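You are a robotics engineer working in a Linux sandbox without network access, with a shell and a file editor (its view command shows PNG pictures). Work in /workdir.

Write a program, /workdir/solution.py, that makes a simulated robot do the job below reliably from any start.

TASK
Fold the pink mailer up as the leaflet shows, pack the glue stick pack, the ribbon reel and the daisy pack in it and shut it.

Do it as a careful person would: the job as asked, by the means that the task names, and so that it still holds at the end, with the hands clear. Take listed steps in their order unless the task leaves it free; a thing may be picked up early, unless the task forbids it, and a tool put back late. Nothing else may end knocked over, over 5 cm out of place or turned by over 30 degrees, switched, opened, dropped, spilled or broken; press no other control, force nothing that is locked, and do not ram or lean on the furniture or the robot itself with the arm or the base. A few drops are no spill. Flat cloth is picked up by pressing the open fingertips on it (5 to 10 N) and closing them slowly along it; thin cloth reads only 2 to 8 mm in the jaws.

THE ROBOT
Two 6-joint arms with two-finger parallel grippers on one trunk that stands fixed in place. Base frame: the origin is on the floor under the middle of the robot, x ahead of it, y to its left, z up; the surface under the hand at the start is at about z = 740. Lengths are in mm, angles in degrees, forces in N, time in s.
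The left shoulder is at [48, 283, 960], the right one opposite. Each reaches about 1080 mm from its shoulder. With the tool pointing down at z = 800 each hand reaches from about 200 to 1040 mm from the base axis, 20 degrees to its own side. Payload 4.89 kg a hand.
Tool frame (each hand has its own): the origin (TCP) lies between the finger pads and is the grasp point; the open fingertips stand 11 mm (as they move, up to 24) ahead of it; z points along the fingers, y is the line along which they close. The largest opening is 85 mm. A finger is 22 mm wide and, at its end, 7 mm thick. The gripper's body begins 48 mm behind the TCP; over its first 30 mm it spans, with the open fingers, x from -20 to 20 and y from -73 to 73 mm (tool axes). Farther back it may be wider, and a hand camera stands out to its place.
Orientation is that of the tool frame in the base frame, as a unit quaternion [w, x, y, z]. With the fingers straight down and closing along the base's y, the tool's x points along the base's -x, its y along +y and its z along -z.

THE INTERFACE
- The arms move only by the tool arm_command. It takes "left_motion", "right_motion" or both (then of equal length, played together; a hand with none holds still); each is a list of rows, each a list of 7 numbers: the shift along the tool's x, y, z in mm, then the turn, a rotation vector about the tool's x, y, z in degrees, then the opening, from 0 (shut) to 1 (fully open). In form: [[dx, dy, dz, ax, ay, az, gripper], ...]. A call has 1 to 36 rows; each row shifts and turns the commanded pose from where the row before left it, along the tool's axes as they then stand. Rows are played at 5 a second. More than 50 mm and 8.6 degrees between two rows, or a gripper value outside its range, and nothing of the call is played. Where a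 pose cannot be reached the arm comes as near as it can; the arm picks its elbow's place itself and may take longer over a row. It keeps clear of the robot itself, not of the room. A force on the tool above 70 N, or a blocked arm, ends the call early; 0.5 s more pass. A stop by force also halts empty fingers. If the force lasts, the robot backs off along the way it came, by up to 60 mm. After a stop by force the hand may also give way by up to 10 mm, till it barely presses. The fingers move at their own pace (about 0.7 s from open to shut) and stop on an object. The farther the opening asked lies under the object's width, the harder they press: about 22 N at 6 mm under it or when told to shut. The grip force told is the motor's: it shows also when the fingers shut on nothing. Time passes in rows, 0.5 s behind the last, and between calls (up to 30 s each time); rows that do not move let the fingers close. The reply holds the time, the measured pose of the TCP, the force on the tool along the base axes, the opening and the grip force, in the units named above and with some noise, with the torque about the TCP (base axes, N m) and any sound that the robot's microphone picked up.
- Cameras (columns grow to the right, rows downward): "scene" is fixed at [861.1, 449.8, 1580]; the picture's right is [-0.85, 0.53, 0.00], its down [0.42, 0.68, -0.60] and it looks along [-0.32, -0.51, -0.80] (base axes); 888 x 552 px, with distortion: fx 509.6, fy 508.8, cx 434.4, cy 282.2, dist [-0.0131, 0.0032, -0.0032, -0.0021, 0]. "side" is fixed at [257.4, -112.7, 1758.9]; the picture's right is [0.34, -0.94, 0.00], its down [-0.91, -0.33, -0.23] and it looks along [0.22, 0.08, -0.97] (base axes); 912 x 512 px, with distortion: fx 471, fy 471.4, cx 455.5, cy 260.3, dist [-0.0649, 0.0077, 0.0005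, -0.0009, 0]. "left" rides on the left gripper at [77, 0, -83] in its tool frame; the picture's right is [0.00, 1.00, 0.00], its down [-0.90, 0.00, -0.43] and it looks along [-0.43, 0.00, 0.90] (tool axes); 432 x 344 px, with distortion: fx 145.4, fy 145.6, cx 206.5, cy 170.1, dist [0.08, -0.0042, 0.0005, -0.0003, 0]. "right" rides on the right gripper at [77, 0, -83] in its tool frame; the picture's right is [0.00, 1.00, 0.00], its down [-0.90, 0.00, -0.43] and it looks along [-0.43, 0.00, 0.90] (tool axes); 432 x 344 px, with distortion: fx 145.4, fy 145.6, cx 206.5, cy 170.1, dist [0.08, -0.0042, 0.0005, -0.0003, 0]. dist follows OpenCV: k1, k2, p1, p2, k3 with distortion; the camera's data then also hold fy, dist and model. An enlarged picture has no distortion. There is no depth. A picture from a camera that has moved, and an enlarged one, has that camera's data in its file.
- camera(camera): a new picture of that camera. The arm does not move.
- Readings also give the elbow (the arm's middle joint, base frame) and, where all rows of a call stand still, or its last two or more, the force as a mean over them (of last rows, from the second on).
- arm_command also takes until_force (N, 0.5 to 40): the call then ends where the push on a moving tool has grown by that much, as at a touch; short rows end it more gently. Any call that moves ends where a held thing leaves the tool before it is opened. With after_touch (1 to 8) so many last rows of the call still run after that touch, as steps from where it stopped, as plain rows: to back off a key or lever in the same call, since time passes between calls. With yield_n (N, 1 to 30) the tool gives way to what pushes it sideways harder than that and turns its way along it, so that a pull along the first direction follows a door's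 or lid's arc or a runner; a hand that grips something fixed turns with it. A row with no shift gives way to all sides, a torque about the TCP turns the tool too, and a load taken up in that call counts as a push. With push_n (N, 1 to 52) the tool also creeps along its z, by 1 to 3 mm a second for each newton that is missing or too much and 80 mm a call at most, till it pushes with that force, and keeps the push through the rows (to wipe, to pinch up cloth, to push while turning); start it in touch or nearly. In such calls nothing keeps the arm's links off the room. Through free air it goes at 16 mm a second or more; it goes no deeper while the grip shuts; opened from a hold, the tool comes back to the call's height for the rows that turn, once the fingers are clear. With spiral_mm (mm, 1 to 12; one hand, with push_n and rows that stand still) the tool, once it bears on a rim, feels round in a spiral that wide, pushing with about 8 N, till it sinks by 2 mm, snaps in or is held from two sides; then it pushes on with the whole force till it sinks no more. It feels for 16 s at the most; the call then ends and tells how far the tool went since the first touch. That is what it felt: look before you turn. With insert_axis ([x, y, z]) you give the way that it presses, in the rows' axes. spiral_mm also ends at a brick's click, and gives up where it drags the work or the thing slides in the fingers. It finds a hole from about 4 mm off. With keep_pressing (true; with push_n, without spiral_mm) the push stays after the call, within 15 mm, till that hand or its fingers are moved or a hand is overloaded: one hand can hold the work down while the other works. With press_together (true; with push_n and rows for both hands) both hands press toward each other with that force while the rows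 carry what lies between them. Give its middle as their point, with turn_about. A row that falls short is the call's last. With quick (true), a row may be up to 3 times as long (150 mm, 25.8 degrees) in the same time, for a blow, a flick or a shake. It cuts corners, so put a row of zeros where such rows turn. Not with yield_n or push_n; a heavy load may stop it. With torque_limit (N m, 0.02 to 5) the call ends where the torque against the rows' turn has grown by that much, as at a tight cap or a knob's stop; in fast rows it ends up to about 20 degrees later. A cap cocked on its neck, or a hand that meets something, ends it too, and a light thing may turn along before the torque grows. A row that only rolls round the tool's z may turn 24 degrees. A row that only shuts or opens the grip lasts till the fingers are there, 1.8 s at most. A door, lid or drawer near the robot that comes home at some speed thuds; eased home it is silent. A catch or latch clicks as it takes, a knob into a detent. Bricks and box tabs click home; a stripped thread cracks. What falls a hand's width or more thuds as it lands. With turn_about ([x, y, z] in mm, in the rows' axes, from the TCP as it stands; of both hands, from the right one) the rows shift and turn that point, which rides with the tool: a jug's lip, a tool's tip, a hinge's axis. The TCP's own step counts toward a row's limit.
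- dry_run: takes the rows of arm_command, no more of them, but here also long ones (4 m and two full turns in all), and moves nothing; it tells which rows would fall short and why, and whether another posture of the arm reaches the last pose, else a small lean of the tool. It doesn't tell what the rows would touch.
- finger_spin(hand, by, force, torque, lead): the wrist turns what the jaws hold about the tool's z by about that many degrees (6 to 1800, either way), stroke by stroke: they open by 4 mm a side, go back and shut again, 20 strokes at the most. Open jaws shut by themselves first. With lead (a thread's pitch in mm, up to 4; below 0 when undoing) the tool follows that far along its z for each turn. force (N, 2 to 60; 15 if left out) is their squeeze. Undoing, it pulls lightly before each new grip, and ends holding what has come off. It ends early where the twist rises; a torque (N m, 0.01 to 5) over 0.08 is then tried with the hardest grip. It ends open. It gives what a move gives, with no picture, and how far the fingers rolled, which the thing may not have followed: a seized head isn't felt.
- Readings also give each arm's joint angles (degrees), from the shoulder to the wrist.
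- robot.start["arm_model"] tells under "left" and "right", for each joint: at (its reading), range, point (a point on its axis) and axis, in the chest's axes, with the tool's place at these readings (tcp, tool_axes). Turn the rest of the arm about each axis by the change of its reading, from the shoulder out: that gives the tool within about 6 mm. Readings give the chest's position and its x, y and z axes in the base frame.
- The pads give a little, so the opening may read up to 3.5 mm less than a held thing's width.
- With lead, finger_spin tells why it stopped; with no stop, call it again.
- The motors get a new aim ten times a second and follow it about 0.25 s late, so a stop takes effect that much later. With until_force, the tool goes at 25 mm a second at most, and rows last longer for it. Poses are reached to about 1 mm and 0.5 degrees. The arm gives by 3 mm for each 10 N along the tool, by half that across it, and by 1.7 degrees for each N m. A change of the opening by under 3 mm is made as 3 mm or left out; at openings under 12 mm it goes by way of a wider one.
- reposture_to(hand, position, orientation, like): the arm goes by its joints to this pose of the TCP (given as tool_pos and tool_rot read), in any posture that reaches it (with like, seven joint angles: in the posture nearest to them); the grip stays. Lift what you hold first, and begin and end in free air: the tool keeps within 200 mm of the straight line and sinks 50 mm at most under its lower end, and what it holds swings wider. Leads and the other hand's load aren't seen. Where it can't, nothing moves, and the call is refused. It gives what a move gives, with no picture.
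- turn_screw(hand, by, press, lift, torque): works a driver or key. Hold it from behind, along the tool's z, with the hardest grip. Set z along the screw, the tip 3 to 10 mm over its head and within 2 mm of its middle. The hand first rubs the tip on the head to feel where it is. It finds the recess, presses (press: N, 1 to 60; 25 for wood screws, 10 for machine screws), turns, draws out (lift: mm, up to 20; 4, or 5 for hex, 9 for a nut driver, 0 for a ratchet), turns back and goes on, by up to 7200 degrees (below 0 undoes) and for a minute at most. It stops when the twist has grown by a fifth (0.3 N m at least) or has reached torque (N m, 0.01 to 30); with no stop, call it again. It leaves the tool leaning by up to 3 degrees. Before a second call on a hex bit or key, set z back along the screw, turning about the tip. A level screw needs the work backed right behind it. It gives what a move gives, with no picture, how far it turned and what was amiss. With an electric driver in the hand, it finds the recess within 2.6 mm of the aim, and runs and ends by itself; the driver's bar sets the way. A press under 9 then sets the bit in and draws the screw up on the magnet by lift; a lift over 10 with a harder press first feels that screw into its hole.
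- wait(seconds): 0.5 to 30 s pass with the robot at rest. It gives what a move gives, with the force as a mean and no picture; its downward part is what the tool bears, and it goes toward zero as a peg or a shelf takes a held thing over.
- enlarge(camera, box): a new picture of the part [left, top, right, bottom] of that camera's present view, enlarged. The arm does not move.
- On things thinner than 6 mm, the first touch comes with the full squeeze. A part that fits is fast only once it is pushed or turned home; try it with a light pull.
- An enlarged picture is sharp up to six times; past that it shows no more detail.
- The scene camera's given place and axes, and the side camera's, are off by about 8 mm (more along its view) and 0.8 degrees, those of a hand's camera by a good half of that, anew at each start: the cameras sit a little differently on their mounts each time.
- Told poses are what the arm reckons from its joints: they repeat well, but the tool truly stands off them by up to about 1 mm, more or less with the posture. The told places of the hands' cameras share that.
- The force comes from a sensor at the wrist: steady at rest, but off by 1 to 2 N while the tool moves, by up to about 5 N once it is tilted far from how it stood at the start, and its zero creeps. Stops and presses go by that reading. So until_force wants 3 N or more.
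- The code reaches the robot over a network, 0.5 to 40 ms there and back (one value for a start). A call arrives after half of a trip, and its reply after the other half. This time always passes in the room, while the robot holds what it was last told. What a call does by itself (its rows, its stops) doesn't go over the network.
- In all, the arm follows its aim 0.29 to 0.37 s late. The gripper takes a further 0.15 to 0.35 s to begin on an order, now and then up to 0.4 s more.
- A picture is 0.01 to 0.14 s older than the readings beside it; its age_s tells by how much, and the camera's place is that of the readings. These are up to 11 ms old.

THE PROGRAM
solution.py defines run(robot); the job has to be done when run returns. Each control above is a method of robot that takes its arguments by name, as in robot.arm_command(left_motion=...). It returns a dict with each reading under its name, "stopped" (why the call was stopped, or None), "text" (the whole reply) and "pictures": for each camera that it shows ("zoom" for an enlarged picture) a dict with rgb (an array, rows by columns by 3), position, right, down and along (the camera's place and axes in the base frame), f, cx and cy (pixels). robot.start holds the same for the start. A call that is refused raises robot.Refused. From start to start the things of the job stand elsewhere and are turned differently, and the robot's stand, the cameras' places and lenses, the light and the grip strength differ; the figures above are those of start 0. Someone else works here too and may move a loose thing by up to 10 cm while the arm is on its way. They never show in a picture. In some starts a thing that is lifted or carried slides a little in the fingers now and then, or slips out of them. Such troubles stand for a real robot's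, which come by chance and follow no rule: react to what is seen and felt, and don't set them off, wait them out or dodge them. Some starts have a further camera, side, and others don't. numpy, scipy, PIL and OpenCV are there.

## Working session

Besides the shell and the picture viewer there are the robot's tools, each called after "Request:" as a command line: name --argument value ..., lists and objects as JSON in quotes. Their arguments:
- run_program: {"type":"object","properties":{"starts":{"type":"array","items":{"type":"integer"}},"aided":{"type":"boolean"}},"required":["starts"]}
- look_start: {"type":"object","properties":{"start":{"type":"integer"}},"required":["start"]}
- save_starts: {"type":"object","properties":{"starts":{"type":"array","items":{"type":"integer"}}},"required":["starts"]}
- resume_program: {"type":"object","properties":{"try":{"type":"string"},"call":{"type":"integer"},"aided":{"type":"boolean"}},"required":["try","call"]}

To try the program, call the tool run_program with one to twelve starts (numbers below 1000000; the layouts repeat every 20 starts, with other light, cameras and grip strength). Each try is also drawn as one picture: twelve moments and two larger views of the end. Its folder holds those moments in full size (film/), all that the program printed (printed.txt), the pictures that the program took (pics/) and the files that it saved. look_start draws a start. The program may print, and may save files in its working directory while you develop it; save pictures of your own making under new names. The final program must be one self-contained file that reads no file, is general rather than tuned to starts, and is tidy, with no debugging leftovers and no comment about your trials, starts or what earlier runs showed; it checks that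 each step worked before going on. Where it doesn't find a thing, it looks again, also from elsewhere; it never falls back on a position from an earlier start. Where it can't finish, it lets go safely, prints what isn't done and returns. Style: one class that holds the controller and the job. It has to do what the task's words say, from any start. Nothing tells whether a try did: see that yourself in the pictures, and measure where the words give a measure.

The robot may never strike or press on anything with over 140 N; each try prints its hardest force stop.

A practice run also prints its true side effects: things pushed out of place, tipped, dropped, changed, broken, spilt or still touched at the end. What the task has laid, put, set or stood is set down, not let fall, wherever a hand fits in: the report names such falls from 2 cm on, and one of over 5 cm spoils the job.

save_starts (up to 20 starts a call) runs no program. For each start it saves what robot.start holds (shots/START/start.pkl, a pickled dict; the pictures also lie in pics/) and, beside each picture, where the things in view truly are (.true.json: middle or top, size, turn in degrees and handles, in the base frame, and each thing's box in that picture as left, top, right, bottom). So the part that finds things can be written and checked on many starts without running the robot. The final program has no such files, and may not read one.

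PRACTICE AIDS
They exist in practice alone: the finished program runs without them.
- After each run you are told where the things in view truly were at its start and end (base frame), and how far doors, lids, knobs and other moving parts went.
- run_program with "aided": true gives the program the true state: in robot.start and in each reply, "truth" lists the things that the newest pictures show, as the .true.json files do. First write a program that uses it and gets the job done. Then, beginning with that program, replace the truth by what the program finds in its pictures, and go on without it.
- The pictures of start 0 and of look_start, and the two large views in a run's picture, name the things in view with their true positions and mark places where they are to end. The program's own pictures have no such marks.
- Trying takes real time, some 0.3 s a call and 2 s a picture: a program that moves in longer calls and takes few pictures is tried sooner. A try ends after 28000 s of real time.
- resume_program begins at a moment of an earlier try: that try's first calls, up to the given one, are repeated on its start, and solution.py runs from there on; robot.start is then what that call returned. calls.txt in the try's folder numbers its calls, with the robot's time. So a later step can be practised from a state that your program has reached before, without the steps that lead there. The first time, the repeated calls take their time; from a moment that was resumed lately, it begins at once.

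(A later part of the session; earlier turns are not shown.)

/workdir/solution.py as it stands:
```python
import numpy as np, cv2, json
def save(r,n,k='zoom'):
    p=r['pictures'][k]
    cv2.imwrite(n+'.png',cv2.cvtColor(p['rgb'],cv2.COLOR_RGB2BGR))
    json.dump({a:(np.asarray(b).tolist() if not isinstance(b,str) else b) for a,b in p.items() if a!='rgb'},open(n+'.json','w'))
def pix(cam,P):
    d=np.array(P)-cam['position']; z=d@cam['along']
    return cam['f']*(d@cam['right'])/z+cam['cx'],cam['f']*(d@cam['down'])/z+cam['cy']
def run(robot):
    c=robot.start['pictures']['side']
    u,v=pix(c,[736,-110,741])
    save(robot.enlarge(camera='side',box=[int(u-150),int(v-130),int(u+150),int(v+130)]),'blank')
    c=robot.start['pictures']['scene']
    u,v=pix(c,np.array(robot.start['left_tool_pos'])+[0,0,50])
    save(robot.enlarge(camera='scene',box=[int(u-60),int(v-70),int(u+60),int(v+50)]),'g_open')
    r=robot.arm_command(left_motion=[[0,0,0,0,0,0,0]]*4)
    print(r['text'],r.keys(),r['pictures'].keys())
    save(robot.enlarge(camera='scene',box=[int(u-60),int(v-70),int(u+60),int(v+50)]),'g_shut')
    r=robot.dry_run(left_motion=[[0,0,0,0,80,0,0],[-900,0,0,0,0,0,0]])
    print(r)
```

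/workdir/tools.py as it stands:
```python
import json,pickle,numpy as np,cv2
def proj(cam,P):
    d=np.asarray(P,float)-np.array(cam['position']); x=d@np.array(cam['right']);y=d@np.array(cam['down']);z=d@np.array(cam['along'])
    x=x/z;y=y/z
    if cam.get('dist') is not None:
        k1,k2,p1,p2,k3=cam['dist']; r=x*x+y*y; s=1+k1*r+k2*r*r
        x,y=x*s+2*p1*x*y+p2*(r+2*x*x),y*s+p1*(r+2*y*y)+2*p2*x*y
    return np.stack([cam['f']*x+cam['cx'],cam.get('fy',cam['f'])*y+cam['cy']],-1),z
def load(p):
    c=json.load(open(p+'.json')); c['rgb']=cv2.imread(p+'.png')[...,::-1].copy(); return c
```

Request:
run_program --starts '[7]'

```text
start 7: the program ran to its end; ended at 3 s after 5 calls; force stops 0; side effects: none; picture: runs/003_start7/film.png
truly, at the start (base frame, mm): pink mailer middle [736.0, -194.0, 741.0], turned -6.0 degrees; glue stick pack middle [640.0, 143.0, 748.0], turned 139.0 degrees; pink mailer inside top [737.0, -190.0, 743.0], turned -6.0 degrees; ribbon reel middle [617.0, -401.0, 749.0], turned -20.0 degrees; daisy pack middle [757.0, -413.0, 749.0], turned -13.0 degrees; pink mailer left lid wing middle [646.0, -8.0, 741.0], turned to 0.0 degrees (shut 90.0, open 0.0); pink mailer left back ear middle [627.0, -95.0, 741.0], turned to 0.0 degrees (shut 90.0, open 0.0); pink mailer tuck flap middle [765.0, 61.0, 741.0], turned to -0.0 degrees (shut 90.0, open 0.0); pink mailer lid middle [756.0, -21.0, 741.0], turned to -0.0 degrees (shut 90.0, open 0.0); pink mailer left inner wall middle [538.0, -172.0, 741.0], turned to 0.0 degrees (shut 90.0, open 0.0); pink mailer left wall top middle [572.0, -176.0, 741.0], turned to -0.0 degrees (shut 90.0, open 0.0); pink mailer back wall middle [746.0, -107.0, 741.0], turned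 to -0.0 degrees (shut 90.0, open 0.0); pink mailer left front ear middle [607.0, -267.0, 741.0], turned to -0.0 degrees (shut 90.0, open 0.0); pink mailer left outer wall middle [607.0, -180.0, 741.0], turned to -0.0 degrees (shut 90.0, open 0.0); pink mailer right lid wing middle [865.0, -33.0, 741.0], turned to 0.0 degrees (shut 90.0, open 0.0); pink mailer front wall middle [727.0, -281.0, 741.0], turned to 0.0 degrees (shut 90.0, open 0.0)
truly, at the end (base frame, mm): pink mailer middle [736.0, -194.0, 741.0], turned -6.0 degrees; glue stick pack middle [640.0, 143.0, 748.0], turned 139.0 degrees; pink mailer inside top [737.0, -190.0, 743.0], turned -6.0 degrees; ribbon reel middle [617.0, -401.0, 749.0], turned -20.0 degrees; daisy pack middle [757.0, -413.0, 749.0], turned -13.0 degrees; pink mailer left lid wing middle [646.0, -8.0, 741.0], turned to 0.0 degrees (shut 90.0, open 0.0); pink mailer left back ear middle [627.0, -95.0, 741.0], turned to 0.0 degrees (shut 90.0, open 0.0); pink mailer tuck flap middle [765.0, 61.0, 741.0], turned to -0.0 degrees (shut 90.0, open 0.0); pink mailer lid middle [756.0, -21.0, 741.0], turned to -0.0 degrees (shut 90.0, open 0.0); pink mailer left inner wall middle [538.0, -172.0, 741.0], turned to 0.0 degrees (shut 90.0, open 0.0); pink mailer left wall top middle [572.0, -176.0, 741.0], turned to -0.0 degrees (shut 90.0, open 0.0); pink mailer back wall middle [746.0, -107.0, 741.0], turned to -0.0 degrees (shut 90.0, open 0.0); pink mailer left front ear middle [607.0, -267.0, 741.0], turned to -0.0 degrees (shut 90.0, open 0.0); pink mailer left outer wall middle [607.0, -180.0, 741.0], turned to -0.0 degrees (shut 90.0, open 0.0); pink mailer right lid wing middle [865.0, -33.0, 741.0], turned to 0.0 degrees (shut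 90.0, open 0.0); pink mailer front wall middle [727.0, -281.0, 741.0], turned to 0.0 degrees (shut 90.0, open 0.0)
truly, parts that move: pink mailer left lid wing turns from 90 (shut) to 0 (open) degrees: 0 at the start, 0 to 0 on the way, 0 at the end; pink mailer left back ear turns from 90 (shut) to 0 (open) degrees: 0 at the start, 0 to 0 on the way, 0 at the end; pink mailer tuck flap turns from 90 (shut) to 0 (open) degrees: -0 at the start, -0 to -0 on the way, -0 at the end; pink mailer lid turns from 90 (shut) to 0 (open) degrees: -0 at the start, -0 to -0 on the way, -0 at the end; pink mailer left inner wall turns from 90 (shut) to 0 (open) degrees: 0 at the start, 0 to 0 on the way, 0 at the end; pink mailer left wall top turns from 90 (shut) to 0 (open) degrees: -0 at the start, -0 to -0 on the way, -0 at the end; pink mailer back wall turns from 90 (shut) to 0 (open) degrees: -0 at the start, -0 to -0 on the way, -0 at the end; pink mailer left front ear turns from 90 (shut) to 0 (open) degrees: -0 at the start, -0 to -0 on the way, -0 at the end
t: 2.6
left_tool_pos: [551.4, 99.1, 995.9]
left_tool_rot: [0.0, 0.0, 1.0, -0.001]
left_contact_force: [0.3, 0.1, 0.1]
left_mean force: [-0.02, 0.03, -0.01]
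left_moment: [-0.01, 0.03, 0.0]
left_width: 0.0
left_finger_force: 28.2
left_joint angles: [19.9, 14.0, 0.0, 96.0, 110.1, 89.9, 19.9]
left_elbow: [154.1, 378.0, 1371.9]
right_tool_pos: [450.9, -448.8, 1038.4]
right_tool_rot: [0.0, 0.0, 1.0, 0.0]
right_contact_force: [-0.2, 0.1, -0.2]
right_mean force: [-0.1, -0.02, 0.01]
right_moment: [-0.01, -0.03, 0.0]
right_width: 85.0
right_finger_force: 0.1
right_joint angles: [-24.2, -15.4, 0.0, 118.6, 103.1, 90.0, -24.1]
right_elbow: [-39.9, -366.9, 1369.9]
left joints allow a turn about the tool's z of: [190.0, -150.0]
chest position: [0.1, 0.0, 960.0]
chest axes: [[1.0, 0.0, 0.0], [0.0, 1.0, 0.0], [0.0, 0.0, 1.0]] dict_keys(['stopped', 'text', 't', 'left_tool_pos', 'left_tool_rot', 'left_contact_force', 'left_mean force', 'left_moment', 'left_width', 'left_finger_force', 'left_joint angles', 'left_elbow', 'right_tool_pos', 'right_tool_rot', 'right_contact_force', 'right_mean force', 'right_moment', 'right_width', 'right_finger_force', 'right_joint angles', 'right_elbow', "left joints allow a turn about the tool's z of", 'chest position', 'chest axes', 'pictures']) dict_keys([])
{'stopped': None, 'text': 'left hand would fall short: row 2 (row 2: joint 3 at its end (1 is at the shoulder); short by 621.0 mm and 0.0 degrees; no clear posture reaches the last pose from here)', 'left hand would fall short': 'row 2 (row 2: joint 3 at its end (1 is at the shoulder); short by 621.0 mm and 0.0 degrees; no clear posture reaches the last pose from here)', 'pictures': {}}
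```

```bash
cd /workdir; python3 - <<'E'
from tools import *
cam=load('runs/003_start7/blank')
a=np.radians(-6.45);c=np.array([736,-194.])
S=2.5
xs=np.arange(-260,260,1/S);ys=np.arange(310,-150,-1/S)
X,Y=np.meshgrid(xs,ys)
P=np.stack([c[0]+X*np.cos(a)-Y*np.sin(a),c[1]+X*np.sin(a)+Y*np.cos(a),X*0+743],-1)
uv,z=proj(cam,P)
im=cv2.remap(cam['rgb'][...,::-1].copy(),uv[...,0].astype('f4'),uv[...,1].astype('f4'),cv2.INTER_CUBIC)
cv2.imwrite('v/blank_rect.png',im)
a=cv2.imread('runs/003_start7/g_open.png');b=cv2.imread('runs/003_start7/g_shut.png')
cv2.imwrite('v/g.png',np.hstack([a[:,200:700],b[:,200:700]]))
E
```

```text
(no output)
```

View /workdir/v/blank_rect.png

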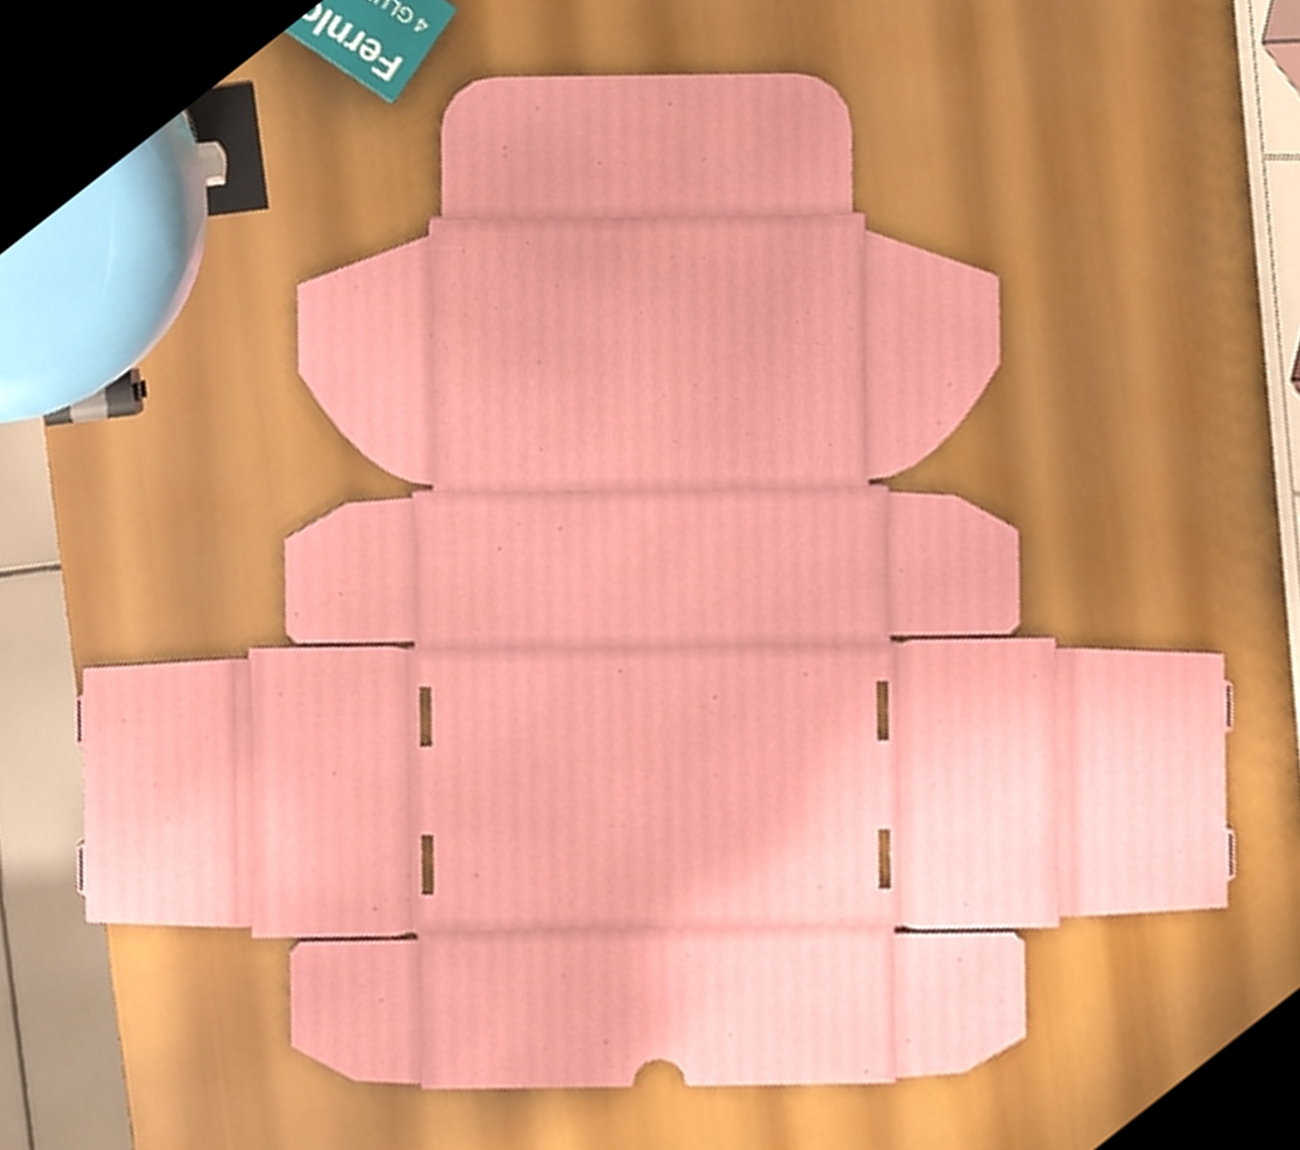

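View /workdir/v/g.png

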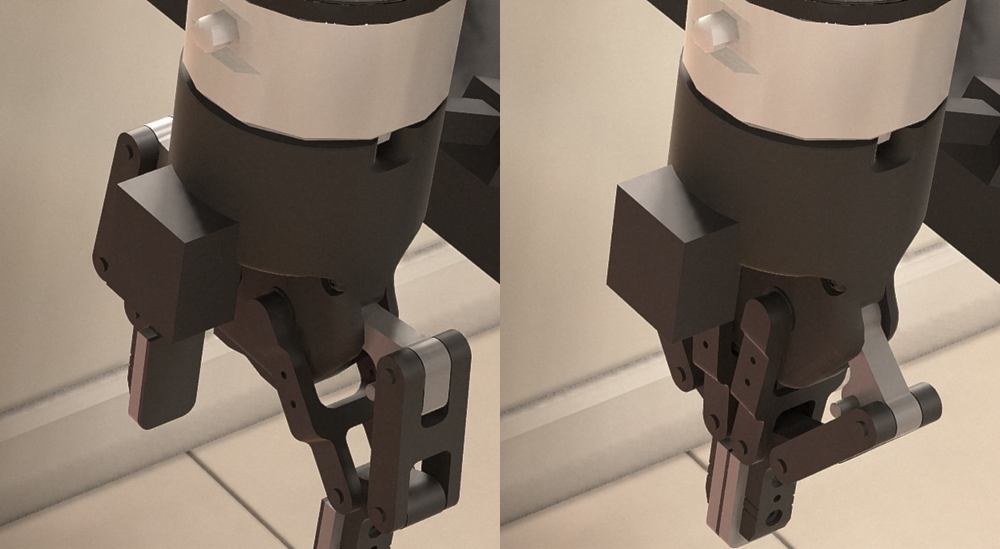

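```bash
cd /workdir; cat > lib.py <<'E'
import numpy as np, cv2, json, time
from scipy.spatial.transform import Rotation as Rot
def unit(v):
    v=np.asarray(v,float); return v/np.linalg.norm(v)
def rot(axis,deg): return Rot.from_rotvec(unit(axis)*np.radians(deg)).as_matrix()
def frame(z,x):
    z=unit(z); x=np.asarray(x,float); x=unit(x-z*(x@z)); return np.column_stack([x,np.cross(z,x),z])
def proj(cam,P):
    d=np.asarray(P,float)-np.array(cam['position']); x=d@np.array(cam['right']);y=d@np.array(cam['down']);z=d@np.array(cam['along'])
    x=x/z;y=y/z
    if cam.get('dist') is not None:
        k1,k2,p1,p2,k3=cam['dist']; r=x*x+y*y; s=1+k1*r+k2*r*r
        x,y=x*s+2*p1*x*y+p2*(r+2*x*x),y*s+p1*(r+2*y*y)+2*p2*x*y
    return np.stack([cam['f']*x+cam['cx'],cam.get('fy',cam['f'])*y+cam['cy']],-1)
X,Y,Z=np.eye(3)
def tiplen(g):
    # reach of the fingertips beyond the TCP at opening g
    w=85*g/2
    return 11+ (np.sqrt(57.15**2-(w-5.1)**2)-np.sqrt(57.15**2-(42.5-5.1)**2))*13/13.7
class Dev:
    def __init__(s,robot):
        s.r=robot; s.last=robot.start; s.n=0; s.cmd={}; s.g={}
        s.cams=dict(robot.start.get('pictures') or {})
        for h in('left','right'):
            s.sync(h); s.g[h]=min(1,max(0,s.last[h+'_width']/85))
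        s.o=np.zeros(3); s.B=np.eye(3); s.th={}; s.t0=time.time()
        s.upd(robot.start)
    def upd(s,r):
        for t in r.get('truth') or []: s.th[t['name']]=t
    def meas(s,h):
        q=s.last[h+'_tool_rot']; return np.array(s.last[h+'_tool_pos'],float),Rot.from_quat([q[1],q[2],q[3],q[0]]).as_matrix()
    def sync(s,h): s.cmd[h]=s.meas(h)
    def setbox(s):
        m=s.th['pink mailer']; c=np.array(m['centre'],float); a=np.radians(m['yaw'])
        s.o=np.array([c[0],c[1],740.]); s.B=rot(Z,np.degrees(a))
    def W(s,p): return s.o+s.B@np.asarray(p,float)
    def L(s,p): return s.B.T@(np.asarray(p,float)-s.o)
    def wp(s,tip,R,g=0,off=(0,0,0)):
        "waypoint from a fingertip point and orientation in the box frame"
        Rw=s.B@R
        return (s.W(tip)-Rw@(np.array([0,0,tiplen(g)])+off),Rw,g)
    def tip(s,h,off=(0,0,0)):
        p,R=s.meas(h); return s.L(p+R@(np.array([0,0,tiplen(s.last[h+'_width']/85)])+off))
    def F(s,h): return s.B.T@np.array(s.last.get(h+'_mean force') or s.last[h+'_contact_force'])
    def move(s,left=None,right=None,step=40,astep=8,hold=0,**kw):
        paths={h:(w if isinstance(w,list) else [w]) for h,w in(('left',left),('right',right)) if w is not None}
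        n=max(len(w) for w in paths.values())
        for h in paths: paths[h]=paths[h]+[paths[h][-1]]*(n-len(paths[h]))
        rows={h:[] for h in paths}; cur={h:s.cmd[h] for h in paths}
        for i in range(n):
            k=1
            for h in paths:
                p,R,g=paths[h][i]; p0,R0=cur[h]
                k=max(k,int(np.ceil(np.linalg.norm(p-p0)/step)),int(np.ceil(np.degrees(Rot.from_matrix(R0.T@R).magnitude())/astep)))
            for h in paths:
                p,R,g=paths[h][i]; p0,R0=cur[h]; rv=Rot.from_matrix(R0.T@R).as_rotvec()/k; Rc=R0
                for j in range(k):
                    rows[h].append([*(Rc.T@(p-p0)/k),*np.degrees(rv),g]); Rc=Rc@Rot.from_rotvec(rv).as_matrix()
                cur[h]=(p,R); s.g[h]=g
        for h in paths: rows[h]+=[[0,0,0,0,0,0,s.g[h]]]*hold
        N=len(next(iter(rows.values())))
        for a in range(0,N,36):
            r=s.r.arm_command(**{h+'_motion':[[float(v) for v in x] for x in rows[h][a:a+36]] for h in rows},**kw)
            s.last=r; s.upd(r); s.n+=1
            extra={k:v for k,v in r.items() if not any(k.endswith(e) for e in('tool_pos','tool_rot','_force','mean force','moment','width','angles','elbow','z of')) and k not in('t','text','pictures','truth','chest position','chest axes','stopped')}
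            if extra: print('   *',extra)
            if r['stopped']:
                print('   stopped:',r['stopped'])
                for h in paths: s.sync(h)
                return r
        for h in paths: s.cmd[h]=cur[h]
        if 'push_n' in kw or 'yield_n' in kw:
            for h in paths: s.sync(h)
        return r
    def rel(s,h,d,g=None,**kw):
        p,R=s.cmd[h]; return s.move(**{h:(p+s.B@np.asarray(d,float),R,s.g[h] if g is None else g)},**kw)
    def show(s,tag=''):
        o=f'[{s.n}] {tag} t={s.last["t"]:.0f}'
        for h in('left','right'):
            p,R=s.meas(h); e=p-s.cmd[h][0]
            o+=f' | {h[0]} tip {np.round(s.tip(h),1)} F {np.round(s.F(h),1)} e {np.round(s.B.T@e,1)} w {s.last[h+"_width"]:.1f}'
        print(o)
    def angles(s,tag=''):
        ab=lambda n:''.join(w[0] for w in n[12:].split()).upper()
        m=s.th['pink mailer']
        print('    ',tag,'box',np.round(s.L(m['centre']),0),m['yaw'],m.get('tilt'),' '.join(f"{ab(n)}={t['now']:.0f}" for n,t in sorted(s.th.items()) if 'now' in t))
    def snap(s,name,cam='scene',at=(0,30,40),rad=220):
        if cam not in s.cams: s.cams[cam]=s.r.camera(camera=cam)['pictures'][cam]; s.n+=1
        c=s.cams[cam]; P=s.W(at); u,v=proj(c,P); k=rad*c['f']/np.linalg.norm(P-c['position'])
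        H,Wd=c['rgb'].shape[:2]
        r=s.r.enlarge(camera=cam,box=[int(max(0,u-k)),int(max(0,v-k*.62)),int(min(Wd,u+k)),int(min(H,v+k*.62))]); s.n+=1
        s.upd(r); s.save(r['pictures']['zoom'],name); return r
    def pic(s,name,cam):
        r=s.r.camera(camera=cam); s.n+=1; s.upd(r); s.save(r['pictures'][cam],name); return r
    def save(s,p,n):
        cv2.imwrite(n+'.png',cv2.cvtColor(p['rgb'],cv2.COLOR_RGB2BGR))
        json.dump({a:(np.asarray(b).tolist() if not isinstance(b,str) else b) for a,b in p.items() if a!='rgb'},open(n+'.json','w'))
np.set_printoptions(suppress=True,precision=2,linewidth=200)
E
cat > exp.py <<'E'
def run(robot):
    d=Dev(robot); d.setbox(); d.angles()
    RR=frame(rot(Y,25)@-Z,Y)   # right hand leans to +X
    RL=frame(-Z,-Y)
    d.move(right=d.wp([50,10,150],RR),left=d.wp([-40,-132,150],RL)); d.show()
    d.move(right=d.wp([50,10,20],RR),left=d.wp([-40,-137,20],RL)); d.show()
    r=d.rel('left',[0,0,-30],step=1,until_force=4); d.show('left touch'); print(r['text']); print('truth' in r, len(r.get('truth') or []))
    d.rel('left',[0,0,0],hold=2); d.show()
    d.rel('left',[0,0,0],hold=2); d.show()
    d.rel('left',[0,0,1],hold=2); d.show()
    d.rel('left',[0,0,1],hold=2); d.show()
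    d.rel('right',[0,0,-30],step=1,until_force=4); d.show('right touch')
    d.rel('right',[0,0,-2],hold=2); d.show()
    d.rel('right',[0,0,0],hold=2); d.show()
    d.rel('right',[0,0,-1],hold=2); d.show()
    d.rel('left',[0,15,0],step=.5,until_force=3); d.show('edge')
    d.rel('left',[0,0,0],hold=2); d.show()
    for i in range(6):
        d.rel('left',[0,.3+.3*i,3],hold=2); d.show(); d.angles()
    d.snap('a'); d.angles()
    print(time.time()-d.t0)
E
cat > mk.sh <<'E'
#!/bin/bash
cat /workdir/lib.py /workdir/${1:-exp.py} > /workdir/solution.py; python3 -m py_compile /workdir/solution.py
E
chmod +x mk.sh; ./mk.sh
```

```text
(no output)
```

Request:
run_program --starts '[14]' --aided true

```text
start 14: the program ran to its end; ended at 39 s after 20 calls; force stops 0; side effects: kit box is still touched; picture: runs/004_start14/film.png
truly, at the start (base frame, mm): pink mailer middle [551.0, -69.0, 741.0], turned -92.0 degrees; glue stick pack middle [592.0, 287.0, 748.0], turned 16.0 degrees; pink mailer inside top [555.0, -69.0, 743.0], turned -92.0 degrees; ribbon reel middle [499.0, -401.0, 749.0], turned 79.0 degrees; daisy pack middle [617.0, -387.0, 749.0], turned 105.0 degrees; pink mailer left back ear middle [643.0, 48.0, 741.0], turned to 0.0 degrees (shut 90.0, open 0.0); pink mailer left outer wall middle [557.0, 61.0, 741.0], turned to -0.0 degrees (shut 90.0, open 0.0); pink mailer left wall top middle [558.0, 96.0, 741.0], turned to 0.0 degrees (shut 90.0, open 0.0); pink mailer left lid wing middle [731.0, 34.0, 741.0], turned to 0.0 degrees (shut 90.0, open 0.0); pink mailer left inner wall middle [560.0, 130.0, 741.0], turned to 0.0 degrees (shut 90.0, open 0.0); pink mailer back wall middle [640.0, -72.0, 741.0], turned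 to -0.0 degrees (shut 90.0, open 0.0); pink mailer right inner wall middle [543.0, -268.0, 741.0], turned to 0.0 degrees (shut 90.0, open 0.0); pink mailer lid middle [726.0, -76.0, 741.0], turned to -0.0 degrees (shut 90.0, open 0.0); pink mailer right wall top middle [545.0, -234.0, 741.0], turned to 0.0 degrees (shut 90.0, open 0.0); pink mailer left front ear middle [470.0, 55.0, 741.0], turned to -0.0 degrees (shut 90.0, open 0.0); pink mailer right outer wall middle [546.0, -199.0, 741.0], turned to -0.0 degrees (shut 90.0, open 0.0)
truly, at the end (base frame, mm): pink mailer middle [552.0, -69.0, 741.0], turned -93.0 degrees; glue stick pack middle [592.0, 287.0, 748.0], turned 16.0 degrees; pink mailer inside top [556.0, -69.0, 743.0], turned -93.0 degrees; ribbon reel middle [499.0, -401.0, 749.0], turned 79.0 degrees; daisy pack middle [617.0, -387.0, 749.0], turned 105.0 degrees; pink mailer front wall middle [464.0, -65.0, 742.0], turned to 0.0 degrees (shut 90.0, open 0.0); pink mailer right outer wall middle [546.0, -199.0, 742.0], turned to 0.0 degrees (shut 90.0, open 0.0); pink mailer left front ear middle [471.0, 55.0, 742.0], turned to -0.0 degrees (shut 90.0, open 0.0); pink mailer right back ear middle [633.0, -193.0, 742.0], turned to 0.0 degrees (shut 90.0, open 0.0); pink mailer back wall middle [640.0, -73.0, 741.0], turned to 0.0 degrees (shut 90.0, open 0.0); pink mailer right wall top middle [545.0, -234.0, 742.0], turned to -0.0 degrees (shut 90.0, open 0.0); pink mailer right front ear middle [460.0, -185.0, 742.0], turned to 0.0 degrees (shut 90.0, open 0.0); pink mailer right inner wall middle [543.0, -268.0, 742.0], turned to -0.0 degrees (shut 90.0, open 0.0); pink mailer left outer wall middle [558.0, 61.0, 742.0], turned to 0.0 degrees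 (shut 90.0, open 0.0); pink mailer right lid wing middle [722.0, -187.0, 742.0], turned to 0.0 degrees (shut 90.0, open 0.0); pink mailer lid middle [726.0, -77.0, 741.0], turned to 0.0 degrees (shut 90.0, open 0.0)
truly, parts that move: pink mailer left back ear turns from 90 (shut) to 0 (open) degrees: 0 at the start, 0 to 0 on the way, 0 at the end; pink mailer left outer wall turns from 90 (shut) to 0 (open) degrees: -0 at the start, -0 to -0 on the way, 0 at the end; pink mailer left wall top turns from 90 (shut) to 0 (open) degrees: 0 at the start, 0 to 0 on the way, 0 at the end; pink mailer left lid wing turns from 90 (shut) to 0 (open) degrees: 0 at the start, 0 to 0 on the way, 0 at the end; pink mailer left inner wall turns from 90 (shut) to 0 (open) degrees: 0 at the start, 0 to 0 on the way, 0 at the end; pink mailer back wall turns from 90 (shut) to 0 (open) degrees: -0 at the start, -0 to -0 on the way, 0 at the end; pink mailer right inner wall turns from 90 (shut) to 0 (open) degrees: 0 at the start, 0 to 0 on the way, -0 at the end; pink mailer lid turns from 90 (shut) to 0 (open) degrees: -0 at the start, -0 to -0 on the way, 0 at the end
2] w 0.0 | r tip [51.  10.   3.6] F [ 1.  -1.8  7.7] e [0.1 0.2 2.2] w 0.0
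   * {'stopped in row 19 (left hand)': "the force on the tool changed by as much as was asked; the commanded pose now lies on the row's line, as far along as the tool got"}
   stopped: stopped in row 19 (left hand): the force on the tool changed by as much as was asked; the commanded pose now lies on the row's line, as far along as the tool got
[12] edge t=30 | l tip [ -39.9 -129.     1.8] F [-0.5 -0.7  0.6] e [0. 0. 0.] w 0.0 | r tip [50.8 10.   4.2] F [0.5 0.5 2.2] e [-0.1  0.2  2.8] w 0.0
[13]  t=32 | l tip [ -39.9 -129.2    1.8] F [-0.4 -0.7  0.4] e [ 0.  -0.2  0. ] w 0.0 | r tip [50.8 10.   4.2] F [0.6 0.7 2.4] e [-0.1  0.2  2.8] w 0.0
[14]  t=33 | l tip [ -39.9 -129.3    4.8] F [-0.6 -0.1  0.1] e [ 0.  -0.6  0. ] w 0.0 | r tip [50.9 10.   4.2] F [0.6 0.6 2.5] e [-0.   0.2  2.8] w 0.0
      box [-0.  1.  1.] -93.0 0 BW=-0 FW=0 LBE=0 LFE=-0 LIW=0 LLW=0 LOW=0 LWT=0 L=0 RBE=0 RFE=0 RIW=-0 RLW=0 ROW=0 RWT=-0
[15]  t=34 | l tip [ -39.6 -128.     7.7] F [-0.3 -0.3 -0.1] e [ 0.4  0.1 -0.1] w 0.0 | r tip [50.9 10.   4.2] F [0.6 0.5 2.5] e [-0.   0.2  2.8] w 0.0
      box [-0.  1.  1.] -93.0 0 BW=-0 FW=0 LBE=0 LFE=-0 LIW=0 LLW=0 LOW=0 LWT=0 L=0 RBE=0 RFE=0 RIW=-0 RLW=0 ROW=0 RWT=-0
[16]  t=35 | l tip [ -39.9 -127.1   10.6] F [-0.3  0.1 -0.4] e [ 0.   0.1 -0.2] w 0.0 | r tip [50.9 10.   4.2] F [0.6 0.5 2.5] e [-0.   0.2  2.8] w 0.0
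      box [-0.  1.  1.] -93.0 0 BW=-0 FW=0 LBE=0 LFE=-0 LIW=0 LLW=0 LOW=0 LWT=0 L=0 RBE=0 RFE=0 RIW=-0 RLW=0 ROW=0 RWT=-0
[17]  t=37 | l tip [ -39.6 -125.6   13.6] F [-0.3  0.  -0.5] e [ 0.3  0.4 -0.2] w 0.0 | r tip [50.9 10.   4.2] F [0.6 0.4 2.5] e [-0.   0.2  2.8] w 0.0
      box [-0.  1.  1.] -93.0 0 BW=-0 FW=0 LBE=0 LFE=-0 LIW=0 LLW=0 LOW=0 LWT=0 L=0 RBE=0 RFE=0 RIW=-0 RLW=0 ROW=0 RWT=-0
[18]  t=38 | l tip [ -40. -125.   17.] F [-0.2 -0.3 -0.5] e [-0.  -0.5  0.2] w 0.0 | r tip [50.9 10.   4.2] F [0.6 0.4 2.5] e [-0.   0.2  2.8] w 0.0
      box [-0.  1.  1.] -93.0 0 BW=0 FW=0 LBE=0 LFE=-0 LIW=0 LLW=0 LOW=0 LWT=0 L=0 RBE=0 RFE=0 RIW=-0 RLW=0 ROW=0 RWT=-0
[19]  t=39 | l tip [ -39.6 -122.6   20. ] F [-0.4 -0.7 -0.1] e [0.3 0.1 0.2] w 0.0 | r tip [50.9 10.   4.2] F [0.7 0.4 2.6] e [-0.   0.2  2.8] w 0.0
      box [-0.  1.  1.] -93.0 0 BW=0 FW=0 LBE=0 LFE=-0 LIW=0 LLW=0 LOW=0 LWT=0 L=0 RBE=0 RFE=0 RIW=-0 RLW=0 ROW=0 RWT=-0
      box [-0.  1.  1.] -93.0 0 BW=0 FW=0 LBE=0 LFE=-0 LIW=0 LLW=0 LOW=0 LWT=0 L=0 RBE=0 RFE=0 RIW=-0 RLW=0 ROW=0 RWT=-0
50.184959411621094
```

```bash
cd /workdir; cat $(ls -d runs/* | tail -1)/printed.txt
```

```text
      box [0. 0. 1.] -92.0 0 BW=-0 LBE=0 LFE=-0 LIW=0 LLW=0 LOW=-0 LWT=0 L=-0 RIW=0 ROW=-0 RWT=0
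[1]  t=6 | l tip [ -39.9 -132.1  149.8] F [-0.1  0.7 -0.2] e [ 0.2 -0.2 -0.2] w 0.0 | r tip [ 50.7  10.  150.2] F [ 1.1 -0.4  0.7] e [0.7 0.  0.1] w 0.0
[2]  t=7 | l tip [ -39.5 -136.2   19.4] F [-0.2 -0.5 -0.6] e [ 0.5  0.8 -0.6] w 0.0 | r tip [50.8  9.9 20. ] F [ 1.1 -0.5  0.6] e [ 0.8 -0.1 -0.1] w 0.0
   * {'stopped in row 23 (left hand)': "the force on the tool changed by as much as was asked; the commanded pose now lies on the row's line, as far along as the tool got"}
   stopped: stopped in row 23 (left hand): the force on the tool changed by as much as was asked; the commanded pose now lies on the row's line, as far along as the tool got
[3] left touch t=12 | l tip [ -39.8 -136.7   -0.5] F [0.8 0.1 0.7] e [0. 0. 0.] w 0.0 | r tip [50.9  9.6 19.8] F [ 0.9 -0.3  0.7] e [ 0.9 -0.4 -0.2] w 0.0
t: 12.1
left_tool_pos: [415.8, -24.5, 763.5]
left_tool_rot: [0.0, 0.017, 1.0, 0.0]
left_contact_force: [0.1, -0.8, 0.7]
left_moment: [0.1, 0.0, 0.01]
left_width: 0.0
left_finger_force: 19.8
left_joint angles: [37.7, 31.5, 0.0, 112.4, 143.9, 90.0, 35.7]
left_elbow: [231.2, 279.0, 1322.0]
right_tool_pos: [558.5, -130.3, 781.6]
right_tool_rot: [-0.216, 0.976, -0.021, 0.003]
right_contact_force: [-0.3, -0.9, 0.7]
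right_moment: [0.06, -0.05, -0.01]
right_width: 0.0
right_finger_force: 20.0
right_joint angles: [6.1, 29.5, 0.0, 119.4, 152.7, 65.2, -170.6]
right_elbow: [266.9, -391.1, 1329.9]
left joints allow a turn about the tool's z of: [210.0, -140.0]
chest position: [0.2, 0.2, 960.2]
chest axes: [[1.0, 0.0, 0.0], [0.0, 1.0, 0.0], [0.0, 0.0, 1.0]]
stopped in row 23 (left hand): the force on the tool changed by as much as was asked; the commanded pose now lies on the row's line, as far along as the tool got
True 16
[4]  t=13 | l tip [ -39.8 -136.7   -0.5] F [0.2 0.1 0.2] e [0. 0. 0.] w 0.0 | r tip [50.9  9.6 19.8] F [ 0.9 -0.5  0.8] e [ 0.9 -0.4 -0.2] w 0.0
[5]  t=15 | l tip [ -39.8 -136.7   -0.5] F [0.2 0.1 0.1] e [0. 0. 0.] w 0.0 | r tip [50.9  9.6 19.9] F [ 0.9 -0.5  0.7] e [ 0.9 -0.4 -0.1] w 0.0
[6]  t=16 | l tip [ -40.  -136.7    0.9] F [-0.2 -0.2 -0. ] e [-0.2 -0.   0.4] w 0.0 | r tip [50.9  9.6 19.8] F [ 1.  -0.5  0.8] e [ 0.9 -0.4 -0.2] w 0.0
[7]  t=17 | l tip [ -39.7 -136.7    1.7] F [-0.6 -0.3  0.1] e [0.1 0.  0.2] w 0.0 | r tip [50.9  9.6 19.8] F [ 0.9 -0.5  0.8] e [ 0.9 -0.4 -0.2] w 0.0
   * {'stopped in row 20 (right hand)': "the force on the tool changed by as much as was asked; the commanded pose now lies on the row's line, as far along as the tool got"}
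   stopped: stopped in row 20 (right hand): the force on the tool changed by as much as was asked; the commanded pose now lies on the row's line, as far along as the tool got
[8] right touch t=22 | l tip [ -39.7 -136.7    1.7] F [-0.4 -0.1  0.2] e [0.1 0.  0.2] w 0.0 | r tip [50.9  9.7  4.4] F [0.6 0.  2. ] e [0. 0. 0.] w 0.0
[9]  t=23 | l tip [ -39.7 -136.8    1.7] F [-0.6 -0.3 -0. ] e [ 0.1 -0.1  0.2] w 0.0 | r tip [50.9  9.8  4. ] F [ 0.9 -1.1  5. ] e [0.  0.  1.6] w 0.0
[10]  t=24 | l tip [ -39.7 -136.8    1.7] F [-0.6 -0.3 -0. ] e [ 0.1 -0.1  0.2] w 0.0 | r tip [51.   9.8  4. ] F [ 0.9 -1.1  5.1] e [0.1 0.  1.6] w 0.0
[11]  t=26 | l tip [ -39.7 -136.8    1.7] F [-0.5 -0.3 -0. ] e [ 0.1 -0.1  0.2] w 0.0 | r tip [51.  10.   3.6] F [ 1.  -1.8  7.7] e [0.1 0.2 2.2] w 0.0
   * {'stopped in row 19 (left hand)': "the force on the tool changed by as much as was asked; the commanded pose now lies on the row's line, as far along as the tool got"}
   stopped: stopped in row 19 (left hand): the force on the tool changed by as much as was asked; the commanded pose now lies on the row's line, as far along as the tool got
[12] edge t=30 | l tip [ -39.9 -129.     1.8] F [-0.5 -0.7  0.6] e [0. 0. 0.] w 0.0 | r tip [50.8 10.   4.2] F [0.5 0.5 2.2] e [-0.1  0.2  2.8] w 0.0
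[13]  t=32 | l tip [ -39.9 -129.2    1.8] F [-0.4 -0.7  0.4] e [ 0.  -0.2  0. ] w 0.0 | r tip [50.8 10.   4.2] F [0.6 0.7 2.4] e [-0.1  0.2  2.8] w 0.0
[14]  t=33 | l tip [ -39.9 -129.3    4.8] F [-0.6 -0.1  0.1] e [ 0.  -0.6  0. ] w 0.0 | r tip [50.9 10.   4.2] F [0.6 0.6 2.5] e [-0.   0.2  2.8] w 0.0
      box [-0.  1.  1.] -93.0 0 BW=-0 FW=0 LBE=0 LFE=-0 LIW=0 LLW=0 LOW=0 LWT=0 L=0 RBE=0 RFE=0 RIW=-0 RLW=0 ROW=0 RWT=-0
[15]  t=34 | l tip [ -39.6 -128.     7.7] F [-0.3 -0.3 -0.1] e [ 0.4  0.1 -0.1] w 0.0 | r tip [50.9 10.   4.2] F [0.6 0.5 2.5] e [-0.   0.2  2.8] w 0.0
      box [-0.  1.  1.] -93.0 0 BW=-0 FW=0 LBE=0 LFE=-0 LIW=0 LLW=0 LOW=0 LWT=0 L=0 RBE=0 RFE=0 RIW=-0 RLW=0 ROW=0 RWT=-0
[16]  t=35 | l tip [ -39.9 -127.1   10.6] F [-0.3  0.1 -0.4] e [ 0.   0.1 -0.2] w 0.0 | r tip [50.9 10.   4.2] F [0.6 0.5 2.5] e [-0.   0.2  2.8] w 0.0
      box [-0.  1.  1.] -93.0 0 BW=-0 FW=0 LBE=0 LFE=-0 LIW=0 LLW=0 LOW=0 LWT=0 L=0 RBE=0 RFE=0 RIW=-0 RLW=0 ROW=0 RWT=-0
[17]  t=37 | l tip [ -39.6 -125.6   13.6] F [-0.3  0.  -0.5] e [ 0.3  0.4 -0.2] w 0.0 | r tip [50.9 10.   4.2] F [0.6 0.4 2.5] e [-0.   0.2  2.8] w 0.0
      box [-0.  1.  1.] -93.0 0 BW=-0 FW=0 LBE=0 LFE=-0 LIW=0 LLW=0 LOW=0 LWT=0 L=0 RBE=0 RFE=0 RIW=-0 RLW=0 ROW=0 RWT=-0
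[18]  t=38 | l tip [ -40. -125.   17.] F [-0.2 -0.3 -0.5] e [-0.  -0.5  0.2] w 0.0 | r tip [50.9 10.   4.2] F [0.6 0.4 2.5] e [-0.   0.2  2.8] w 0.0
      box [-0.  1.  1.] -93.0 0 BW=0 FW=0 LBE=0 LFE=-0 LIW=0 LLW=0 LOW=0 LWT=0 L=0 RBE=0 RFE=0 RIW=-0 RLW=0 ROW=0 RWT=-0
[19]  t=39 | l tip [ -39.6 -122.6   20. ] F [-0.4 -0.7 -0.1] e [0.3 0.1 0.2] w 0.0 | r tip [50.9 10.   4.2] F [0.7 0.4 2.6] e [-0.   0.2  2.8] w 0.0
      box [-0.  1.  1.] -93.0 0 BW=0 FW=0 LBE=0 LFE=-0 LIW=0 LLW=0 LOW=0 LWT=0 L=0 RBE=0 RFE=0 RIW=-0 RLW=0 ROW=0 RWT=-0
      box [-0.  1.  1.] -93.0 0 BW=0 FW=0 LBE=0 LFE=-0 LIW=0 LLW=0 LOW=0 LWT=0 L=0 RBE=0 RFE=0 RIW=-0 RLW=0 ROW=0 RWT=-0
50.184959411621094
```

```bash
cd /workdir; python3 - <<'E'
s=open('lib.py').read()
s=s.replace("def unit(v):","_log=open('log.txt','w')\ndef print(*a):\n    _log.write(' '.join(str(x) for x in a)+'\\n'); _log.flush()\ndef unit(v):",1)
s=s.replace("if extra: print('   *',extra)","extra={k:v for k,v in extra.items() if 'as much as was asked' not in str(v)}\n            if extra: print('   *',extra)")
s=s.replace("print('   stopped:',r['stopped'])\n                for h in paths: s.sync(h)","if 'as much as was asked' not in r['stopped']: print('   stopped:',r['stopped'])\n                for h in ('left','right'): s.sync(h)")
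s=s.replace("""    def show(s,tag=''):
        o=f'[{s.n}] {tag} t={s.last["t"]:.0f}'
        for h in('left','right'):
            p,R=s.meas(h); e=p-s.cmd[h][0]
            o+=f' | {h[0]} tip {np.round(s.tip(h),1)} F {np.round(s.F(h),1)} e {np.round(s.B.T@e,1)} w {s.last[h+"_width"]:.1f}'
        print(o)""","""    def show(s,tag='',hands='lr',ang=None):
        o=f'[{s.n}] {tag}'
        f=lambda v:','.join(f'{x:.1f}' for x in v)
        for h in('left','right'):
            if h[0] not in hands: continue
            p,R=s.meas(h); e=p-s.cmd[h][0]
            o+=f' | {h[0]} {f(s.tip(h))} F {f(s.F(h))}'+(f' e {f(s.B.T@e)}' if np.linalg.norm(e)>1.2 else '')+(f' w{s.last[h+"_width"]:.1f}' if s.last[h+"_width"]>.2 else '')
        print(o+' '+s.angs(ang))
    def angs(s,only=None):
        ab=lambda n:''.join(w[0] for w in n[12:].split()).upper()
        m=s.th.get('pink mailer')
        if m is None: return ''
        c=s.L(m['centre']); dy=(m['yaw']-np.degrees(np.arctan2(s.B[1,0],s.B[0,0]))+180)%360-180
        return f"box {c[0]:.0f},{c[1]:.0f},{c[2]:.0f},{dy:.0f}d,{m.get('tilt')} "+' '.join(f"{ab(n)}={t['now']:.0f}" for n,t in sorted(s.th.items()) if 'now' in t and (abs(t['now'])>.6 if only is None else ab(n) in only))""")
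open('lib.py','w').write(s)
E
cat > last.sh <<'E'
#!/bin/bash
cat $(ls -d /workdir/runs/* | tail -${1:-1} | head -1)/log.txt
E
chmod +x last.sh
cat > exp.py <<'E'
def run(robot):
    d=Dev(robot); d.setbox(); d.angles()
    RR=frame(rot(Y,30)@-Z,Y)   # right hand leans to +X
    RL=frame(-Z,-Y)
    d.move(right=d.wp([0,10,100],RR),left=d.wp([-25,-137,100],RL))
    d.move(right=d.wp([0,10,8],RR),left=d.wp([-25,-137,1],RL)); d.show()
    d.rel('right',[0,0,0],hold=5,push_n=15,keep_pressing=True); d.show('press')
    d.rel('left',[0,10,0],step=.5,until_force=3); d.show('edge')
    y0=d.tip('left')[1]
    d.rel('left',[0,.7,0],hold=2); d.show()
    for a in (2,4,7,10,15,20,25,30,35,40):
        r=62.2
        d.move(left=d.wp([-25,y0+62.9-r*np.cos(np.radians(a)),1+r*np.sin(np.radians(a))],RL),step=1.5,hold=2); d.show(a)
    d.snap('a'); d.angles()
    print(time.time()-d.t0)
E
./mk.sh
```

```text
(no output)
```

Request:
run_program --starts '[14]' --aided true

```text
start 14: the program ran to its end; ended at 33 s after 16 calls; force stops 0; side effects: kit box is still touched; picture: runs/005_start14/film.png
truly, at the start (base frame, mm): pink mailer middle [551.0, -69.0, 741.0], turned -92.0 degrees; glue stick pack middle [592.0, 287.0, 748.0], turned 16.0 degrees; pink mailer inside top [555.0, -69.0, 743.0], turned -92.0 degrees; ribbon reel middle [499.0, -401.0, 749.0], turned 79.0 degrees; daisy pack middle [617.0, -387.0, 749.0], turned 105.0 degrees; pink mailer left back ear middle [643.0, 48.0, 741.0], turned to 0.0 degrees (shut 90.0, open 0.0); pink mailer left outer wall middle [557.0, 61.0, 741.0], turned to -0.0 degrees (shut 90.0, open 0.0); pink mailer left wall top middle [558.0, 96.0, 741.0], turned to 0.0 degrees (shut 90.0, open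 0.0); pink mailer left lid wing middle [731.0, 34.0, 741.0], turned to 0.0 degrees (shut 90.0, open 0.0); pink mailer left inner wall middle [560.0, 130.0, 741.0], turned to 0.0 degrees (shut 90.0, open 0.0); pink mailer back wall middle [640.0, -72.0, 741.0], turned to -0.0 degrees (shut 90.0, open 0.0); pink mailer right inner wall middle [543.0, -268.0, 741.0], turned to 0.0 degrees (shut 90.0, open 0.0); pink mailer lid middle [726.0, -76.0, 741.0], turned to -0.0 degrees (shut 90.0, open 0.0); pink mailer right wall top middle [545.0, -234.0, 741.0], turned to 0.0 degrees (shut 90.0, open 0.0); pink mailer left front ear middle [470.0, 55.0, 741.0], turned to -0.0 degrees (shut 90.0, open 0.0); pink mailer right outer wall middle [546.0, -199.0, 741.0], turned to -0.0 degrees (shut 90.0, open 0.0)
truly, at the end (base frame, mm): pink mailer middle [553.0, -67.0, 741.0], turned -92.0 degrees; glue stick pack middle [592.0, 287.0, 748.0], turned 16.0 degrees; pink mailer inside top [557.0, -67.0, 743.0], turned -92.0 degrees; ribbon reel middle [499.0, -401.0, 749.0], turned 79.0 degrees; daisy pack middle [617.0, -387.0, 749.0], turned 105.0 degrees; pink mailer front wall middle [465.0, -63.0, 742.0], turned to 1.3 degrees (shut 90.0, open 0.0); pink mailer back wall middle [641.0, -70.0, 741.0], turned to 0.0 degrees (shut 90.0, open 0.0); pink mailer left front ear middle [471.0, 57.0, 742.0], turned to 0.0 degrees (shut 90.0, open 0.0); pink mailer right outer wall middle [547.0, -196.0, 741.0], turned to 0.0 degrees (shut 90.0, open 0.0); pink mailer right back ear middle [634.0, -190.0, 741.0], turned to 0.0 degrees (shut 90.0, open 0.0); pink mailer left outer wall middle [558.0, 63.0, 741.0], turned to 0.0 degrees (shut 90.0, open 0.0); pink mailer right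 front ear middle [461.0, -183.0, 742.0], turned to 0.0 degrees (shut 90.0, open 0.0); pink mailer left back ear middle [644.0, 50.0, 741.0], turned to 0.0 degrees (shut 90.0, open 0.0); pink mailer right wall top middle [545.0, -231.0, 742.0], turned to -0.0 degrees (shut 90.0, open 0.0); pink mailer lid middle [727.0, -74.0, 741.0], turned to -0.0 degrees (shut 90.0, open 0.0); pink mailer left wall top middle [560.0, 98.0, 742.0], turned to -0.0 degrees (shut 90.0, open 0.0)
truly, parts that move: pink mailer left back ear turns from 90 (shut) to 0 (open) degrees: 0 at the start, 0 to 0 on the way, 0 at the end; pink mailer left outer wall turns from 90 (shut) to 0 (open) degrees: -0 at the start, -0 to -0 on the way, 0 at the end; pink mailer left wall top turns from 90 (shut) to 0 (open) degrees: 0 at the start, 0 to 0 on the way, -0 at the end; pink mailer left lid wing turns from 90 (shut) to 0 (open) degrees: 0 at the start, 0 to 0 on the way, 0 at the end; pink mailer left inner wall turns from 90 (shut) to 0 (open) degrees: 0 at the start, 0 to 0 on the way, 0 at the end; pink mailer back wall turns from 90 (shut) to 0 (open) degrees: -0 at the start, -0 to -0 on the way, 0 at the end; pink mailer right inner wall turns from 90 (shut) to 0 (open) degrees: 0 at the start, 0 to 0 on the way, 0 at the end; pink mailer lid turns from 90 (shut) to 0 (open) degrees: -0 at the start, -0 to -0 on the way, -0 at the end
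```

```bash
cd /workdir; ./last.sh
```

```text
      box [0. 0. 1.] -92.0 0 BW=-0 LBE=0 LFE=-0 LIW=0 LLW=0 LOW=-0 LWT=0 L=-0 RIW=0 ROW=-0 RWT=0
[2]  | l -24.6,-136.6,0.1 F -0.4,0.3,0.3 | r 0.1,9.8,7.8 F 1.4,-0.2,0.7 box 0,0,1,0d,0 
   * {'right_still pressing with': 15}
[3] press | l -24.7,-137.0,0.2 F -0.4,0.0,0.5 | r -3.8,10.9,3.5 F 4.3,-1.5,7.8 box -2,1,1,0d,0 
   * {'right_still pressing with': 15}
[4] edge | l -24.7,-129.0,0.9 F -0.8,-0.6,-0.3 | r -4.1,11.0,3.4 F 6.0,-2.5,14.6 box -2,1,1,0d,0 
   * {'right_still pressing with': 15}
[5]  | l -24.6,-128.7,0.4 F -0.6,-2.6,0.5 | r -4.4,11.2,3.5 F 5.5,-2.2,14.3 box -2,1,1,0d,0 
   * {'right_still pressing with': 15}
[6] 2 | l -25.1,-128.6,2.0 F 0.2,-3.2,-0.1 e -0.1,-0.3,-1.2 | r -4.6,11.1,3.6 F 4.6,-1.5,14.2 box -2,2,1,0d,0 FW=2
   * {'right_still pressing with': 15}
[7] 4 | l -25.5,-127.9,4.4 F -0.8,-0.4,-0.2 | r -4.6,11.2,3.6 F 4.5,-1.5,14.3 box -2,2,1,0d,0 FW=1
   * {'right_still pressing with': 15}
[8] 7 | l -24.6,-127.8,7.5 F -0.8,0.0,-0.0 | r -4.6,11.2,3.6 F 4.3,-1.5,14.4 box -2,2,1,0d,0 FW=1
   * {'right_still pressing with': 15}
[9] 10 | l -25.0,-127.4,10.8 F -0.2,-0.0,-0.4 | r -4.7,11.2,3.6 F 4.2,-1.5,14.3 box -2,2,1,0d,0 FW=1
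   * {'right_still pressing with': 15}
[10] 15 | l -24.4,-125.9,16.5 F -0.5,0.2,-0.6 | r -4.7,11.2,3.6 F 4.1,-1.4,14.3 box -2,2,1,0d,0 FW=1
   * {'right_still pressing with': 15}
[11] 20 | l -24.6,-124.3,21.6 F -0.4,-0.2,-0.6 | r -4.7,11.2,3.6 F 4.0,-1.4,14.3 box -2,2,1,0d,0 FW=1
   * {'right_still pressing with': 15}
[12] 25 | l -24.5,-122.3,26.6 F -0.1,-0.4,-0.3 | r -4.8,11.2,3.6 F 3.9,-1.4,14.3 box -2,2,1,0d,0 FW=1
   * {'right_still pressing with': 15}
[13] 30 | l -24.9,-119.7,31.8 F -0.4,-0.3,-0.5 | r -4.8,11.2,3.6 F 3.8,-1.4,14.3 box -2,2,1,0d,0 FW=1
   * {'right_still pressing with': 15}
[14] 35 | l -25.1,-117.5,35.7 F -0.4,-0.3,-0.6 | r -4.8,11.2,3.6 F 3.7,-1.4,14.3 box -2,2,1,0d,0 FW=1
   * {'right_still pressing with': 15}
[15] 40 | l -24.8,-113.9,40.0 F -0.2,-0.3,-0.6 | r -4.8,11.2,3.6 F 3.6,-1.3,14.3 box -2,2,1,0d,0 FW=1
      box [-2.  2.  1.] -92.0 0 BW=0 FW=1 LBE=0 LFE=0 LIW=0 LLW=0 LOW=0 LWT=-0 L=-0 RBE=0 RFE=0 RIW=0 ROW=0 RWT=-0
63.069600343704224
```

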